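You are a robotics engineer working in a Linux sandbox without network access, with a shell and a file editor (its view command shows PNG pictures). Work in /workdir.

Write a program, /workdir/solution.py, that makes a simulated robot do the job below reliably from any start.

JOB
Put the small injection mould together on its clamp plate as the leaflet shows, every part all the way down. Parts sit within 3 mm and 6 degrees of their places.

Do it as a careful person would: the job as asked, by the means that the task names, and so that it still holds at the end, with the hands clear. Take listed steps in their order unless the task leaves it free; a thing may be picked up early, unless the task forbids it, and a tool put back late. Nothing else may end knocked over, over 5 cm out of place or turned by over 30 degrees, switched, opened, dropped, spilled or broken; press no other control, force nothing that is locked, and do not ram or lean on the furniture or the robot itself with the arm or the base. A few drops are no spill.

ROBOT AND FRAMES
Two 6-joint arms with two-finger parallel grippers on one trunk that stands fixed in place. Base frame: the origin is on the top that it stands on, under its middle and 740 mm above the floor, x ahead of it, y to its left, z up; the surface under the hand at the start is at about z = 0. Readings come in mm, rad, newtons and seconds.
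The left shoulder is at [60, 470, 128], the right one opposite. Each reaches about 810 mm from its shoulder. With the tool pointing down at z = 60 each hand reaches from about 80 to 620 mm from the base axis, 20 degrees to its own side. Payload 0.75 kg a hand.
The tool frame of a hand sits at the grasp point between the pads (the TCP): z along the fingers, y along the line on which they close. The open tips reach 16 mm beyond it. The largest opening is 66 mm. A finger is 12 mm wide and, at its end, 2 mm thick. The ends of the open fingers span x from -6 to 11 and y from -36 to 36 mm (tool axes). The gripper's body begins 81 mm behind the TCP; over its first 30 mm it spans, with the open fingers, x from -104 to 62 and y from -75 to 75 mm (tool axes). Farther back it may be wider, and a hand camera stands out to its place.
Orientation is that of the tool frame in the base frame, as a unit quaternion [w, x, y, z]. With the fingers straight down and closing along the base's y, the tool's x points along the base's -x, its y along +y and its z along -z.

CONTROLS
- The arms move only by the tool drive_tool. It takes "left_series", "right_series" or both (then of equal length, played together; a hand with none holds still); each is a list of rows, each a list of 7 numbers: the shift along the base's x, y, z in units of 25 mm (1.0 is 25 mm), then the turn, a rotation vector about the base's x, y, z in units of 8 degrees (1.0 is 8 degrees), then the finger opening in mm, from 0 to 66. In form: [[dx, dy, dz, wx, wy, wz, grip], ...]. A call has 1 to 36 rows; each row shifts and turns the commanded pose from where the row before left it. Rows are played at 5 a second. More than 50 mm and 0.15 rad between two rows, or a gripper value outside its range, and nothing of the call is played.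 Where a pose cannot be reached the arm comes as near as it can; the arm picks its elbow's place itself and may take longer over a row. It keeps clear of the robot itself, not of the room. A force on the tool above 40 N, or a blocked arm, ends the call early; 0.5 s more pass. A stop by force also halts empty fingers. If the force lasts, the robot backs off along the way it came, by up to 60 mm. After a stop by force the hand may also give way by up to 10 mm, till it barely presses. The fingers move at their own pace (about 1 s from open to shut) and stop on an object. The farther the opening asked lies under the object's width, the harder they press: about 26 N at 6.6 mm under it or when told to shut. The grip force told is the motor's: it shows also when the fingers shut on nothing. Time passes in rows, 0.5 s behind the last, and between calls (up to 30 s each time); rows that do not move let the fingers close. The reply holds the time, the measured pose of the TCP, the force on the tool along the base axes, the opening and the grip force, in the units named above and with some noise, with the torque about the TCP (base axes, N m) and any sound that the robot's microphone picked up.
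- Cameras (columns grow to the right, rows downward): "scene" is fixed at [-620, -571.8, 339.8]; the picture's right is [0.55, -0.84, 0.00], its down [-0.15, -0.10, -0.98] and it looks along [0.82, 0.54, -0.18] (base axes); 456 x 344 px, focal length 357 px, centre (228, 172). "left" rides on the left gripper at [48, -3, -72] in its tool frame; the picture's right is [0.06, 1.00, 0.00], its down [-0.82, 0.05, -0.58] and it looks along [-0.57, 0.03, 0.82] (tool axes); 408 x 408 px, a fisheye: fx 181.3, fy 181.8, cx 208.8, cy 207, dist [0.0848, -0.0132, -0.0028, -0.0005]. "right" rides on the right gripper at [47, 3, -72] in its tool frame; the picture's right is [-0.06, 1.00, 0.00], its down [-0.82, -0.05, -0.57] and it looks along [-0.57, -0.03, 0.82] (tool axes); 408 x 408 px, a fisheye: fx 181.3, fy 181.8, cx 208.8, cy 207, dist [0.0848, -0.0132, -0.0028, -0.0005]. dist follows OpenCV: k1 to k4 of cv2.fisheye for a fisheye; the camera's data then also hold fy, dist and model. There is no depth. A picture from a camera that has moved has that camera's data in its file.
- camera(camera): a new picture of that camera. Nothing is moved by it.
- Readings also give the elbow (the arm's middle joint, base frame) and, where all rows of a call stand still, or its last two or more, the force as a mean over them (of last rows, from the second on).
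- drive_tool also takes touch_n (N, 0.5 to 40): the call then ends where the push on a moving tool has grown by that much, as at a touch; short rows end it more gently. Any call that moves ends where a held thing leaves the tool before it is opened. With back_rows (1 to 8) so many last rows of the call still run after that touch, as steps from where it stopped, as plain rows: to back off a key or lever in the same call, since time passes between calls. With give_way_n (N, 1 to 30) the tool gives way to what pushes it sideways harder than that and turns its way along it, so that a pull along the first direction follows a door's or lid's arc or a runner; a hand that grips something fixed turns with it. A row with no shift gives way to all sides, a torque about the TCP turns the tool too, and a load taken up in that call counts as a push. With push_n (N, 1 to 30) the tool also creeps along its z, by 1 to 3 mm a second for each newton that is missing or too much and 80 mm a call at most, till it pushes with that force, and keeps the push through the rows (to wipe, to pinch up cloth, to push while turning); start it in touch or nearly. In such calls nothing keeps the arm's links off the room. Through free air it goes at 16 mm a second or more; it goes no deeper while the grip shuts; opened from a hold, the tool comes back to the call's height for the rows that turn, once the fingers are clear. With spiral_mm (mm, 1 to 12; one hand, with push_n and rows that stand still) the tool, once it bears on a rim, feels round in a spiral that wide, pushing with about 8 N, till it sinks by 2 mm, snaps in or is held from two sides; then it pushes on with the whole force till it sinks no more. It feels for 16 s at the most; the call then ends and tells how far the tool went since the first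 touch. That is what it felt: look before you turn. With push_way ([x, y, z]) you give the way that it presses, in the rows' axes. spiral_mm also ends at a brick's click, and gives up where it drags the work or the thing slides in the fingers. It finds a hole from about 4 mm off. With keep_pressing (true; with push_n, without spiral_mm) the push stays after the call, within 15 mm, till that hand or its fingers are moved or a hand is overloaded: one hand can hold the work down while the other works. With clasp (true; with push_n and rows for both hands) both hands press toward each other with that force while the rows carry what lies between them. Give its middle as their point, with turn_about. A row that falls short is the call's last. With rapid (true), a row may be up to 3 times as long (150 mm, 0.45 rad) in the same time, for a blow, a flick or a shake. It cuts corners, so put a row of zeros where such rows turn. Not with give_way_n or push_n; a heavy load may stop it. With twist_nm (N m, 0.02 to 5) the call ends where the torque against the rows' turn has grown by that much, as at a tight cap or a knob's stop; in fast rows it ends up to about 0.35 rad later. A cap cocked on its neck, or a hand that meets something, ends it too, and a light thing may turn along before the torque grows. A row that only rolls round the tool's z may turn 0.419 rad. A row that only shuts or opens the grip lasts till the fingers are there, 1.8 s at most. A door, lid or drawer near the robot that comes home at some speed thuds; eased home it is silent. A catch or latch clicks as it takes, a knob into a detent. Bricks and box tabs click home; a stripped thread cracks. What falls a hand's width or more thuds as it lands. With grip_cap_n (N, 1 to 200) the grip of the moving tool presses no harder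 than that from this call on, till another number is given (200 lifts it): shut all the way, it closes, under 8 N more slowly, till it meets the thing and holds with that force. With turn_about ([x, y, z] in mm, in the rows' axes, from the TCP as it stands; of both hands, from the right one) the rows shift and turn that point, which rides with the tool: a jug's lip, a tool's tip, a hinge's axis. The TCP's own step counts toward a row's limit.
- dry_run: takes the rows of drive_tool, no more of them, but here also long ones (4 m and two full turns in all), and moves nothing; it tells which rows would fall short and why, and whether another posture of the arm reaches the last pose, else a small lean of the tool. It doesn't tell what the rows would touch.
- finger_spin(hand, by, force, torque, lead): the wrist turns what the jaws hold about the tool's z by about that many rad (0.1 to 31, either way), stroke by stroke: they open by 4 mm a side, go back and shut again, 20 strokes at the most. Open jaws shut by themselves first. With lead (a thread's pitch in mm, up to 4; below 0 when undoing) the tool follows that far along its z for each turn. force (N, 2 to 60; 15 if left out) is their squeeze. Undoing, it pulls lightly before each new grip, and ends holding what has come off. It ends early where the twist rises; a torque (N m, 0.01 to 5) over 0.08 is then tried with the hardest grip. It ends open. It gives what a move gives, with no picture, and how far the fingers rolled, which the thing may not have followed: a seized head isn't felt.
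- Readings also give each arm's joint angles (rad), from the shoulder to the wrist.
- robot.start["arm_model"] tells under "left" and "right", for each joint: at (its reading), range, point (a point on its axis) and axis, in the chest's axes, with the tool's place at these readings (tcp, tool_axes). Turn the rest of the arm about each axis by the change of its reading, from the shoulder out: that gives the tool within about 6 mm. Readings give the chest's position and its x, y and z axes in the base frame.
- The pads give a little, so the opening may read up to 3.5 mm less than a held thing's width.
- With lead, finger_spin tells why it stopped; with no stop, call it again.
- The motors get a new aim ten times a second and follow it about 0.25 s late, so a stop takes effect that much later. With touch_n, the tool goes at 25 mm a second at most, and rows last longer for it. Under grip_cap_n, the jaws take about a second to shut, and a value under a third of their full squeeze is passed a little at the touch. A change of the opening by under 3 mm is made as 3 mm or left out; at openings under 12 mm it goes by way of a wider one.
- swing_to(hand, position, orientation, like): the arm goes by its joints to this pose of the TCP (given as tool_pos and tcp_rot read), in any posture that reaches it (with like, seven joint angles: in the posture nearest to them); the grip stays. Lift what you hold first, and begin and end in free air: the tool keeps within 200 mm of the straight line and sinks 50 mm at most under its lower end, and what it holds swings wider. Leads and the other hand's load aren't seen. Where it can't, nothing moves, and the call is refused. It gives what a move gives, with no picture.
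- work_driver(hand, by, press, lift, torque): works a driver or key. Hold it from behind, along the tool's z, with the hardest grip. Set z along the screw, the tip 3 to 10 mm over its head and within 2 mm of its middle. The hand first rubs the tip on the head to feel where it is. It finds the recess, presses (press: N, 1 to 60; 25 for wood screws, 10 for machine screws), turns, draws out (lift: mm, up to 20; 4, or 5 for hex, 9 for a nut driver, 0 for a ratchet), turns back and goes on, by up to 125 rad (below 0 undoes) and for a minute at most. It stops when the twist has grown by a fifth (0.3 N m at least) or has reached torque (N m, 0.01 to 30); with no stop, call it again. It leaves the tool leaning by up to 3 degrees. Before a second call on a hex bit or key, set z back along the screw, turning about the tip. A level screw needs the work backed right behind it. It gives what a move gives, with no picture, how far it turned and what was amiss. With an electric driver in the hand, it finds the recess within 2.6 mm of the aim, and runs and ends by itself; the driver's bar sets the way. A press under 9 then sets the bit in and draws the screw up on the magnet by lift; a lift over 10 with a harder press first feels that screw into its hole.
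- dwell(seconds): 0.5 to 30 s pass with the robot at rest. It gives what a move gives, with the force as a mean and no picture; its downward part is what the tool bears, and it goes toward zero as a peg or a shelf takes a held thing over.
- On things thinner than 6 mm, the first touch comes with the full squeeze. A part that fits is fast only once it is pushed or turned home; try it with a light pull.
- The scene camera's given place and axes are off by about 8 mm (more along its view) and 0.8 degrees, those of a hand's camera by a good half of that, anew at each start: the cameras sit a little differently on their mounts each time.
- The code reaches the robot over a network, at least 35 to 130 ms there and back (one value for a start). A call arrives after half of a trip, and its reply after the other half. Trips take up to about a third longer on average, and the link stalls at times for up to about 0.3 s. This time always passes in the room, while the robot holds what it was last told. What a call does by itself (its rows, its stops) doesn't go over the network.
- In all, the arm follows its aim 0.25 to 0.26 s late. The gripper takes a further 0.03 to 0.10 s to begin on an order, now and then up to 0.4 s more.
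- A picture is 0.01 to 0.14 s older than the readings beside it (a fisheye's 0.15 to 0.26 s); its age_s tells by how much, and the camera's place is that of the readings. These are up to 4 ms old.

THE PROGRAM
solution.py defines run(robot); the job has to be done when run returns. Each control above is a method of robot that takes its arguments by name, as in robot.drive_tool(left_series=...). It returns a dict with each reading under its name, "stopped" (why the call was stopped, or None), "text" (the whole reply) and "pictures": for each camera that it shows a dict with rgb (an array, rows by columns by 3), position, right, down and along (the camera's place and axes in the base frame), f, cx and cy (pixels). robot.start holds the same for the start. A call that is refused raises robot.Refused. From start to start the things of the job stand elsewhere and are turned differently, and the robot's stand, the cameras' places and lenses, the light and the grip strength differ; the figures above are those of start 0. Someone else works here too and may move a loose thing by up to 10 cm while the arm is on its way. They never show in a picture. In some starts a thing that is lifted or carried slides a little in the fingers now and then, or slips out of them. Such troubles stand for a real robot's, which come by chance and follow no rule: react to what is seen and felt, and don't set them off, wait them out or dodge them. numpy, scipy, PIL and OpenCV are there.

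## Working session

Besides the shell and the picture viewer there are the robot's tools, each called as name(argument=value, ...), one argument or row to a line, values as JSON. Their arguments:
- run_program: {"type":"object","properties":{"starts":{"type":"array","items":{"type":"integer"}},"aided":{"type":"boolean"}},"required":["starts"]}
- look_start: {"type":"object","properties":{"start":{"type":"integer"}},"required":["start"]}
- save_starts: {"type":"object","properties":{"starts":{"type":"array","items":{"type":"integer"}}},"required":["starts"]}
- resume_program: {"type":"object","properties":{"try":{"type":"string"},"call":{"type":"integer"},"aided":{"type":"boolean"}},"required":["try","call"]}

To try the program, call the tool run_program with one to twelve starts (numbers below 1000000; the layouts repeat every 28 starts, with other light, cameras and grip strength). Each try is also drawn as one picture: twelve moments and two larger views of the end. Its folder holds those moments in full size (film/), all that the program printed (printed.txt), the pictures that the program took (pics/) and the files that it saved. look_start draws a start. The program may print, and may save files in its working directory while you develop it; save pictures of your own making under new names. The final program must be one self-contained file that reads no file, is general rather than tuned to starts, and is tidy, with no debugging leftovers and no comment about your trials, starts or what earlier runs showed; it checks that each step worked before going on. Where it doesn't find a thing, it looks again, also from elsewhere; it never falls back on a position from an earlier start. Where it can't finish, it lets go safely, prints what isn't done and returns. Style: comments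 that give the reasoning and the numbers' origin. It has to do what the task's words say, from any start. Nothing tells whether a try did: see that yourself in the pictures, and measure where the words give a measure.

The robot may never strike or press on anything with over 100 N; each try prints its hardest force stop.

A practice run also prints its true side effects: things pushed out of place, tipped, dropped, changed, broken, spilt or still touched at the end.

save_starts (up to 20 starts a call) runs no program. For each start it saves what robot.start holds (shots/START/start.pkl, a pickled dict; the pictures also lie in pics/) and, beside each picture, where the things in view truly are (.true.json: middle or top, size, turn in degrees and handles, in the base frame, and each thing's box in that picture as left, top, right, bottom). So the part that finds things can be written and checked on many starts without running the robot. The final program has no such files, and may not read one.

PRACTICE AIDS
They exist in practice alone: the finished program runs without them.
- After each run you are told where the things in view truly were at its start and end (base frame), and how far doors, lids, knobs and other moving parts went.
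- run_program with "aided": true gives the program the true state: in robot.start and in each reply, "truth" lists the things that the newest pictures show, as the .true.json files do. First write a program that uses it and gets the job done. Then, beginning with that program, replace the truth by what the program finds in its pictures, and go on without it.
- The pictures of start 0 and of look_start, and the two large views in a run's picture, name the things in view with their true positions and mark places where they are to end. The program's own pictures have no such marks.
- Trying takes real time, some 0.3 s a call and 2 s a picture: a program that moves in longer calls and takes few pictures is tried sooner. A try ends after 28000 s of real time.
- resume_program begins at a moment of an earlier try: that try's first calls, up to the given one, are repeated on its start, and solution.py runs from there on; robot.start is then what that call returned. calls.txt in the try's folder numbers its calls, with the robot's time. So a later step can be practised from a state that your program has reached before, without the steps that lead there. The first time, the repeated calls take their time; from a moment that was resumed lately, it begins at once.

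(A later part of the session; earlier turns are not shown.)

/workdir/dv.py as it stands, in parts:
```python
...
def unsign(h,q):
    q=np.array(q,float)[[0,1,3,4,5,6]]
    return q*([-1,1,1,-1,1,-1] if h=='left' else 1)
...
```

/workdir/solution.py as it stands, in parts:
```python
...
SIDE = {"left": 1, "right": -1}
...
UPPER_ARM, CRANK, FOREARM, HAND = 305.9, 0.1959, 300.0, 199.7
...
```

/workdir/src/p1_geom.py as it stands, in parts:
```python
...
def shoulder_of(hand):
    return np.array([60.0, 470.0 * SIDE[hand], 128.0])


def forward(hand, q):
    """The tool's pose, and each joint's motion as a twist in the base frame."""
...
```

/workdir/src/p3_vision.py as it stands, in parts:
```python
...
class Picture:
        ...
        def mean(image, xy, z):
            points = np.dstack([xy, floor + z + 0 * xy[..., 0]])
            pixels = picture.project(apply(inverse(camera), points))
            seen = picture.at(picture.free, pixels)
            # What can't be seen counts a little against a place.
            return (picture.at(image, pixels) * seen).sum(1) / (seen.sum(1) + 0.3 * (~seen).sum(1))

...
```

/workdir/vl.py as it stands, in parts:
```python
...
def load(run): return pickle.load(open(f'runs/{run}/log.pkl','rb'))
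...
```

```bash
cd /workdir && cat > mv3.py <<'E'
from dv import *
LG=pickle.load(open(f'runs/{sys.argv[1]}/log.pkl','rb'));a,b=map(int,sys.argv[2:4]);n=0;last={}
f=lambda v:' '.join(f'{x:5.0f}' for x in v)
for e in LG:
    if e[0]=='call':
        n=e[4];r=e[3];kw=e[2]
        for h in SIDE:
            q=unsign(h,r[h+'_joint angles']) if h+'_joint angles' in r else None
            if q is None: continue
            if a<=n<=b and h in last and (h+'_series' in kw or kw.get('hand')==h):
                print(f'{n:3d} {e[1][:5]} {len(kw.get(h+"_series",[])):2d} dq',f((q-last[h])*1e3),'z %.1f'%r[h+'_tool_pos'][2],'F',r[h+'_force'],'T' if 'touch_n' in kw else '','STOP' if r['stopped'] else '')
            last[h]=q
    if e[0]=='move' and a<=n<=b:
        _,h,t,q,aim,lag,args=e
        print('            err',f((q-t)*1e3),'| lag',f((q-aim)*1e3),'| model',f(lag[:,1:3].T.ravel()*1e3))
E
python3 mv3.py 013_start6 57 112
```

```text
 58 drive  8 dq   187     0     5     0    -1    10 z 147.0 F [-1.5, -8.1, -1.7]  
            err     2     2     2     2     3    10 | lag    -4    10    19     1    -8    -2 | model     1    22     5    24
 59 drive  4 dq     0     2   -21     0    12    10 z 152.3 F [-0.5, -1.4, -1.1]  
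            err     2    14   -15    -0    15     7 | lag    -2    37     9     1     7    -7 | model     5    29     5    24
 60 drive  4 dq     0     0     5     0    -4     0 z 151.3 F [1.4, 8.5, 2.3]  
            err     2    14   -11    -1    10     7 | lag    -0    43    -6     0    14    -2 | model     8    36    -0    21
 61 drive 10 dq    -2     0    -1     0    -8    -3 z 151.4 F [0.7, 3.5, 0.4]  
 63 drive  7 dq    -5    -4   134     2  -130    -2 z 112.4 F [0.4, 2.0, 1.9]  
            err    -2    -3    14    -2   -11     7 | lag    -4     5    13    -1    -2    -2 | model     8    36     7    25
 64 drive  4 dq     2     7   -24     0    21    -3 z 116.9 F [-1.1, -8.7, -1.8]  
            err    -2     3   -12    -3     8     4 | lag    -5    11    13    -4     2    -1 | model     8    36     4    19
 65 drive  4 dq     0     0    13     5   -14    -4 z 112.8 F [3.1, 7.9, 1.5]  
            err    -2     3     2     2    -5     0 | lag    -7    39     6    -2     1    -5 | model     8    36     5    19
 67 drive 10 dq     2     0    -6    -5     7    18 z 114.8 F [-1.4, -4.9, -2.3]  
 68 drive 10 dq     0     0   -13     0     4    -2 z 118.0 F [-0.1, 0.5, -0.2]  
 69 drive 10 dq     0     0    -3     1     5   -12 z 119.2 F [-0.6, -1.4, 0.2]  
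 70 drive 10 dq     0     0    -5     4     7   -12 z 120.8 F [0.0, 0.2, -0.6]  
 71 drive 10 dq     0     0    -6    -2     9   -21 z 121.9 F [-1.2, -4.0, -2.0]  
 72 drive 10 dq    -2     0    -1     9    -5   -62 z 122.7 F [1.7, 6.8, 1.8]  
 73 drive  9 dq    -2    38     0    -4     5     0 z 102.3 F [-1.2, -2.6, 0.6] T 
            err    -1    -1    -0    -4     4     0 | lag    -2     7    11    -3     3    -6 | model     8    36     5    19
 74 drive 18 dq     0     4   146     2  -175    79 z 57.4 F [-0.7, -1.1, -2.1] T STOP
            err    -2    -8   -12     4    18    -6 | lag     0     0     0     0     0     0 | model     8    36     5    19
 75 drive  2 dq     0     0   -14    -2    25     0 z 61.5 F [-0.6, -6.9, 0.1]  
 76 drive  9 dq     0   -21  -286     0   291    14 z 157.7 F [-0.7, -2.0, -2.5]  
            err     1    10   -67     1    40     6 | lag     1    47   -48    -1    39    -2 | model    11    41   -12   -14
 77 drive  6 dq  -115     5   -45    -1     4     2 z 168.5 F [2.2, 5.5, 0.7]  
            err     2     5   -45    -1     4     2 | lag     2    40   -59    -2    43    -0 | model    11    41   -12   -14
 79 swing  0 dq     0     0    15     0   -20     0 z 164.1 F [1.7, 4.5, 1.8]  
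 80 drive 18 dq   532 -1012  1332   -34  -225   389 z 167.5 F [0.5, 4.7, 1.0]  
            err    -6   -16     8    -3   -13    -2 | lag    -9    25    -4    -1     3   -11 | model     7    33    -8   -12
 82 drive  8 dq     5   103   180     4  -268     9 z 91.5 F [-0.8, 0.3, 2.3]  
            err     5    -7     1     6    -1     6 | lag    -1    -1    -7     2     8    -3 | model     3    32    -7   -12
 84 drive  7 dq    -3    44    61    -4  -126     1 z 65.1 F [-0.7, -0.5, 2.8]  
            err     4    -2     5     0    -2     6 | lag     4     1    -3    -1     7     3 | model     2    31    -5   -11
 85 drive  5 dq    -3    45    14    -1   -37     0 z 51.0 F [-0.3, 0.6, 2.1]  
            err     1    -5     5    -0    -6     6 | lag     3    -4    -0    -1     2     6 | model    -1    30    -3   -10
 86 drive  5 dq    -7    19    10     3    -2   -10 z 44.0 F [0.9, 0.6, 1.8] T 
            err    -7    -2    11     3    -1   -10 | lag    -4    -3     1     2     0    -4 | model    -1    30    -3   -10
 87 drive  2 dq     0     0     0     0     0     0 z 44.0 F [0.4, 0.5, 3.9]  
 88 drive 13 dq     7  -199  -242    -3   440     5 z 158.0 F [-0.7, 1.1, -3.0]  
            err     7    -6    24    -3   -20     5 | lag     3    24    14    -2    -6     1 | model    -2    27     3     2
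 90 drive 16 dq  -632   711  -808   -30    82  -393 z 145.0 F [-2.6, -6.6, -2.4]  
            err    -3     2    19    -0   -13    -3 | lag    -1    -1    21     0    -9    -3 | model    -1    27     8    12
 92 drive  8 dq   218    -2     5    -2     9     2 z 144.1 F [-1.2, -6.4, -1.5]  
            err     3     1     3    -2    11     2 | lag    -2     6    13    -2    -0    -1 | model    -1    27     8    12
 93 drive  5 dq    -2    -7    -5     2   -21    -2 z 149.0 F [1.0, 4.7, -0.4]  
            err     1    15    -5     3     4     0 | lag     2    42     5     1     1    -1 | model     2    34     8    12
 94 drive  4 dq     0    -4     0     0     4     0 z 150.3 F [0.2, 1.7, -2.9]  
            err     1    12    -6     3     7     0 | lag     3    47     2     4     6    -1 | model     5    41     8    12
 95 drive  4 dq     0    -7     0    -7     0     0 z 153.7 F [-0.2, -0.2, -3.0]  
            err     1     5    -5    -4     7     0 | lag     3    45     3     0     6    -0 | model     6    43     8    12
 96 drive 10 dq     0     0    -6     0     0     0 z 155.4 F [-0.2, -1.6, -3.1]  
 97 drive 10 dq    -2     0    -3     0    12    -1 z 156.4 F [-1.0, -1.9, -3.3]  
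 98 drive 10 dq    -1     0    -2    -2    -4    57 z 156.5 F [-0.3, 0.1, -1.6]  
 99 drive 10 dq     5     0    -7     2     7    -1 z 159.0 F [-0.5, -1.9, -2.0]  
100 drive 10 dq     0     0    -3    -2    -5    83 z 159.9 F [1.0, 4.5, 0.9]  
101 drive 10 dq     0    -1    -6     2    14    -5 z 161.9 F [-0.1, -1.9, -2.5]  
103 drive  8 dq    -5    24   121    12  -157  -140 z 115.2 F [-0.2, 1.8, 2.2]  
            err     1    -0    -6     3    -1    -6 | lag     3     6     2     0     3    -0 | model     6    43     5    10
104 drive  4 dq    -4     0     5    -7    -2     6 z 114.5 F [2.1, 2.3, 0.8]  
            err    -1    -1    -2    -3    -3     0 | lag     2    13     3    -2    -1    -3 | model     6    43     5    10
105 drive 10 dq     4     0    -5     0     7     1 z 115.7 F [-0.2, -5.0, -0.1]  
106 drive 10 dq     0     0    -2     4     5    48 z 115.9 F [-0.8, -5.0, -1.4]  
107 drive 10 dq     0     0    -2     0    -1     3 z 116.5 F [-2.0, -5.0, -1.9]  
108 drive 10 dq     0     0     0    -4     5    -2 z 116.8 F [0.4, 0.3, -0.4]  
109 drive 10 dq     0     0    -3     0     0    28 z 117.3 F [-1.4, -6.0, -1.2]  
110 drive 10 dq     0     0    -2     0     5     0 z 118.1 F [-0.4, -1.0, 0.1]  
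112 drive  6 dq     0     0    14     2   -24   -70 z 114.1 F [0.1, 3.1, 2.1]  
            err     0     1    -4     0    -2     6 | lag     2    14     1    -2     2     8 | model     6    43     3     9
```

```bash
cd /workdir && cat > an15.py <<'E'
from dv import *
D=[]
for run in sorted(glob.glob('runs/01[0-9]*')):
    try: LG=pickle.load(open(run+'/log.pkl','rb'))
    except: continue
    syn={};last={};dq={};held={}
    for e in LG:
        if e[0]=='call':
            r=e[3];kw=e[2]
            for h in SIDE:
                if h+'_joint angles' not in r: continue
                q=unsign(h,r[h+'_joint angles'])
                if e[1]=='swing_to' and kw['hand']==h: syn[h]=True
                if h+'_series' in kw and r['stopped']: syn[h]=False
                if h in last and h+'_series' in kw: dq[h]=q-last[h]
                last[h]=q;held[h]=r[h+'_grip_force']>10
        if e[0]=='move':
            _,h,t,q,aim,lag,args=e
            if syn.get(h) and h in dq:
                T,tw=forward(h,q);sh=shoulder_of(h)
                out=np.array([np.cos(q[0]),np.sin(q[0])])
                el=UPPER_ARM*np.sin(q[1]+CRANK);fo=FOREARM*np.sin(q[1]+q[2])
                D.append((run[5:]+h[0],el,fo,held[h],dq[h],q-aim))
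keys=sorted({d[0] for d in D})
import matplotlib
E
sed -i '$d' an15.py; cat >> an15.py <<'E'
for j,name in ((1,'shoulder'),(2,'elbow'),(4,'wrist'),(0,'waist')):
  for sg in (1,-1):
    for lo,hi in ((.004,.04),(.04,9)):
        S=[d for d in D if lo<sg*d[4][j]<hi]
        A=np.array([[1,(d[1]+d[2]*.6)/300 if j==1 else d[2]/300,d[3]] for d in S],float);y=np.array([d[5][j] for d in S])*1e3
        c=np.linalg.lstsq(A,y,rcond=None)[0];res=y-A@c
        per={k:np.mean([r for r,d in zip(res,S) if d[0]==k]) for k in keys if sum(d[0]==k for d in S)>3}
        res2=[r-per[d[0]] for r,d in zip(res,S) if d[0] in per]
        print(name,sg,lo,len(S),'mean %.1f sd %.1f'%(y.mean(),y.std()),c,'res %.1f'%res.std(),'within run %.1f'%np.std(res2), 'x range',A[:,1].min().round(2),A[:,1].max().round(2))
E
python3 an15.py
```

```text
shoulder 1 0.004 42 mean 8.5 sd 10.1 [-9.9  19.75  0.88] res 8.3 within run 7.7 x range 0.41 1.37
shoulder 1 0.04 62 mean 4.1 sd 7.4 [-2.24  6.19  4.53] res 6.4 within run 6.1 x range 0.32 1.36
shoulder -1 0.004 13 mean 48.3 sd 14.8 [29.54 -9.05 29.54] res 14.8 within run 10.6 x range 0.98 1.34
shoulder -1 0.04 53 mean 25.0 sd 11.0 [ 8.94 32.81  6.09] res 6.9 within run 7.0 x range 0.21 1.27
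elbow 1 0.004 33 mean -1.1 sd 8.9 [-13.56  12.32   5.25] res 8.2 within run 6.6 x range 0.71 1.0
elbow 1 0.04 71 mean -2.9 sd 7.4 [-18.55  16.85   0.25] res 7.3 within run 7.0 x range 0.74 1.0
elbow -1 0.004 9 mean 5.0 sd 8.8 [ 14.93 -25.01  14.93] res 8.8 within run nan x range 0.97 1.0
elbow -1 0.04 39 mean 13.3 sd 10.1 [ 43.05 -31.78   2.06] res 10.0 within run 10.3 x range 0.96 1.0
wrist 1 0.004 16 mean 3.2 sd 4.4 [ 77.07 -80.16   6.1 ] res 4.1 within run 3.2 x range 0.97 1.0
wrist 1 0.04 44 mean -2.4 sd 6.2 [-92.8   93.77  -1.82] res 6.0 within run 5.9 x range 0.96 1.0
wrist -1 0.004 34 mean 2.9 sd 5.0 [1.22 1.   2.34] res 4.8 within run 4.8 x range 0.71 1.0
wrist -1 0.04 69 mean 7.3 sd 5.1 [ 16.35 -10.23   1.16] res 5.1 within run 4.8 x range 0.73 1.0
waist 1 0.004 26 mean -3.6 sd 6.2 [ 46.88 -62.97  14.11] res 5.2 within run 3.9 x range 0.75 1.0
waist 1 0.04 37 mean -4.9 sd 4.9 [-12.19   8.37  -2.88] res 4.7 within run 4.2 x range 0.96 1.0
waist -1 0.004 14 mean 1.2 sd 4.5 [-14.74  20.82  -6.22] res 4.3 within run 4.5 x range 0.74 1.0
waist -1 0.04 38 mean 3.1 sd 6.0 [ 121.28 -121.23    2.28] res 5.9 within run 4.9 x range 0.96 1.0
numpy/_core/_methods.py:222: RuntimeWarning: Degrees of freedom <= 0 for slice
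  ret = _var(a, axis=axis, dtype=dtype, out=out, ddof=ddof,
numpy/_core/_methods.py:180: RuntimeWarning: invalid value encountered in divide
  arrmean = um.true_divide(arrmean, div, out=arrmean,
numpy/_core/_methods.py:214: RuntimeWarning: invalid value encountered in scalar divide
  ret = ret.dtype.type(ret / rcount)
```

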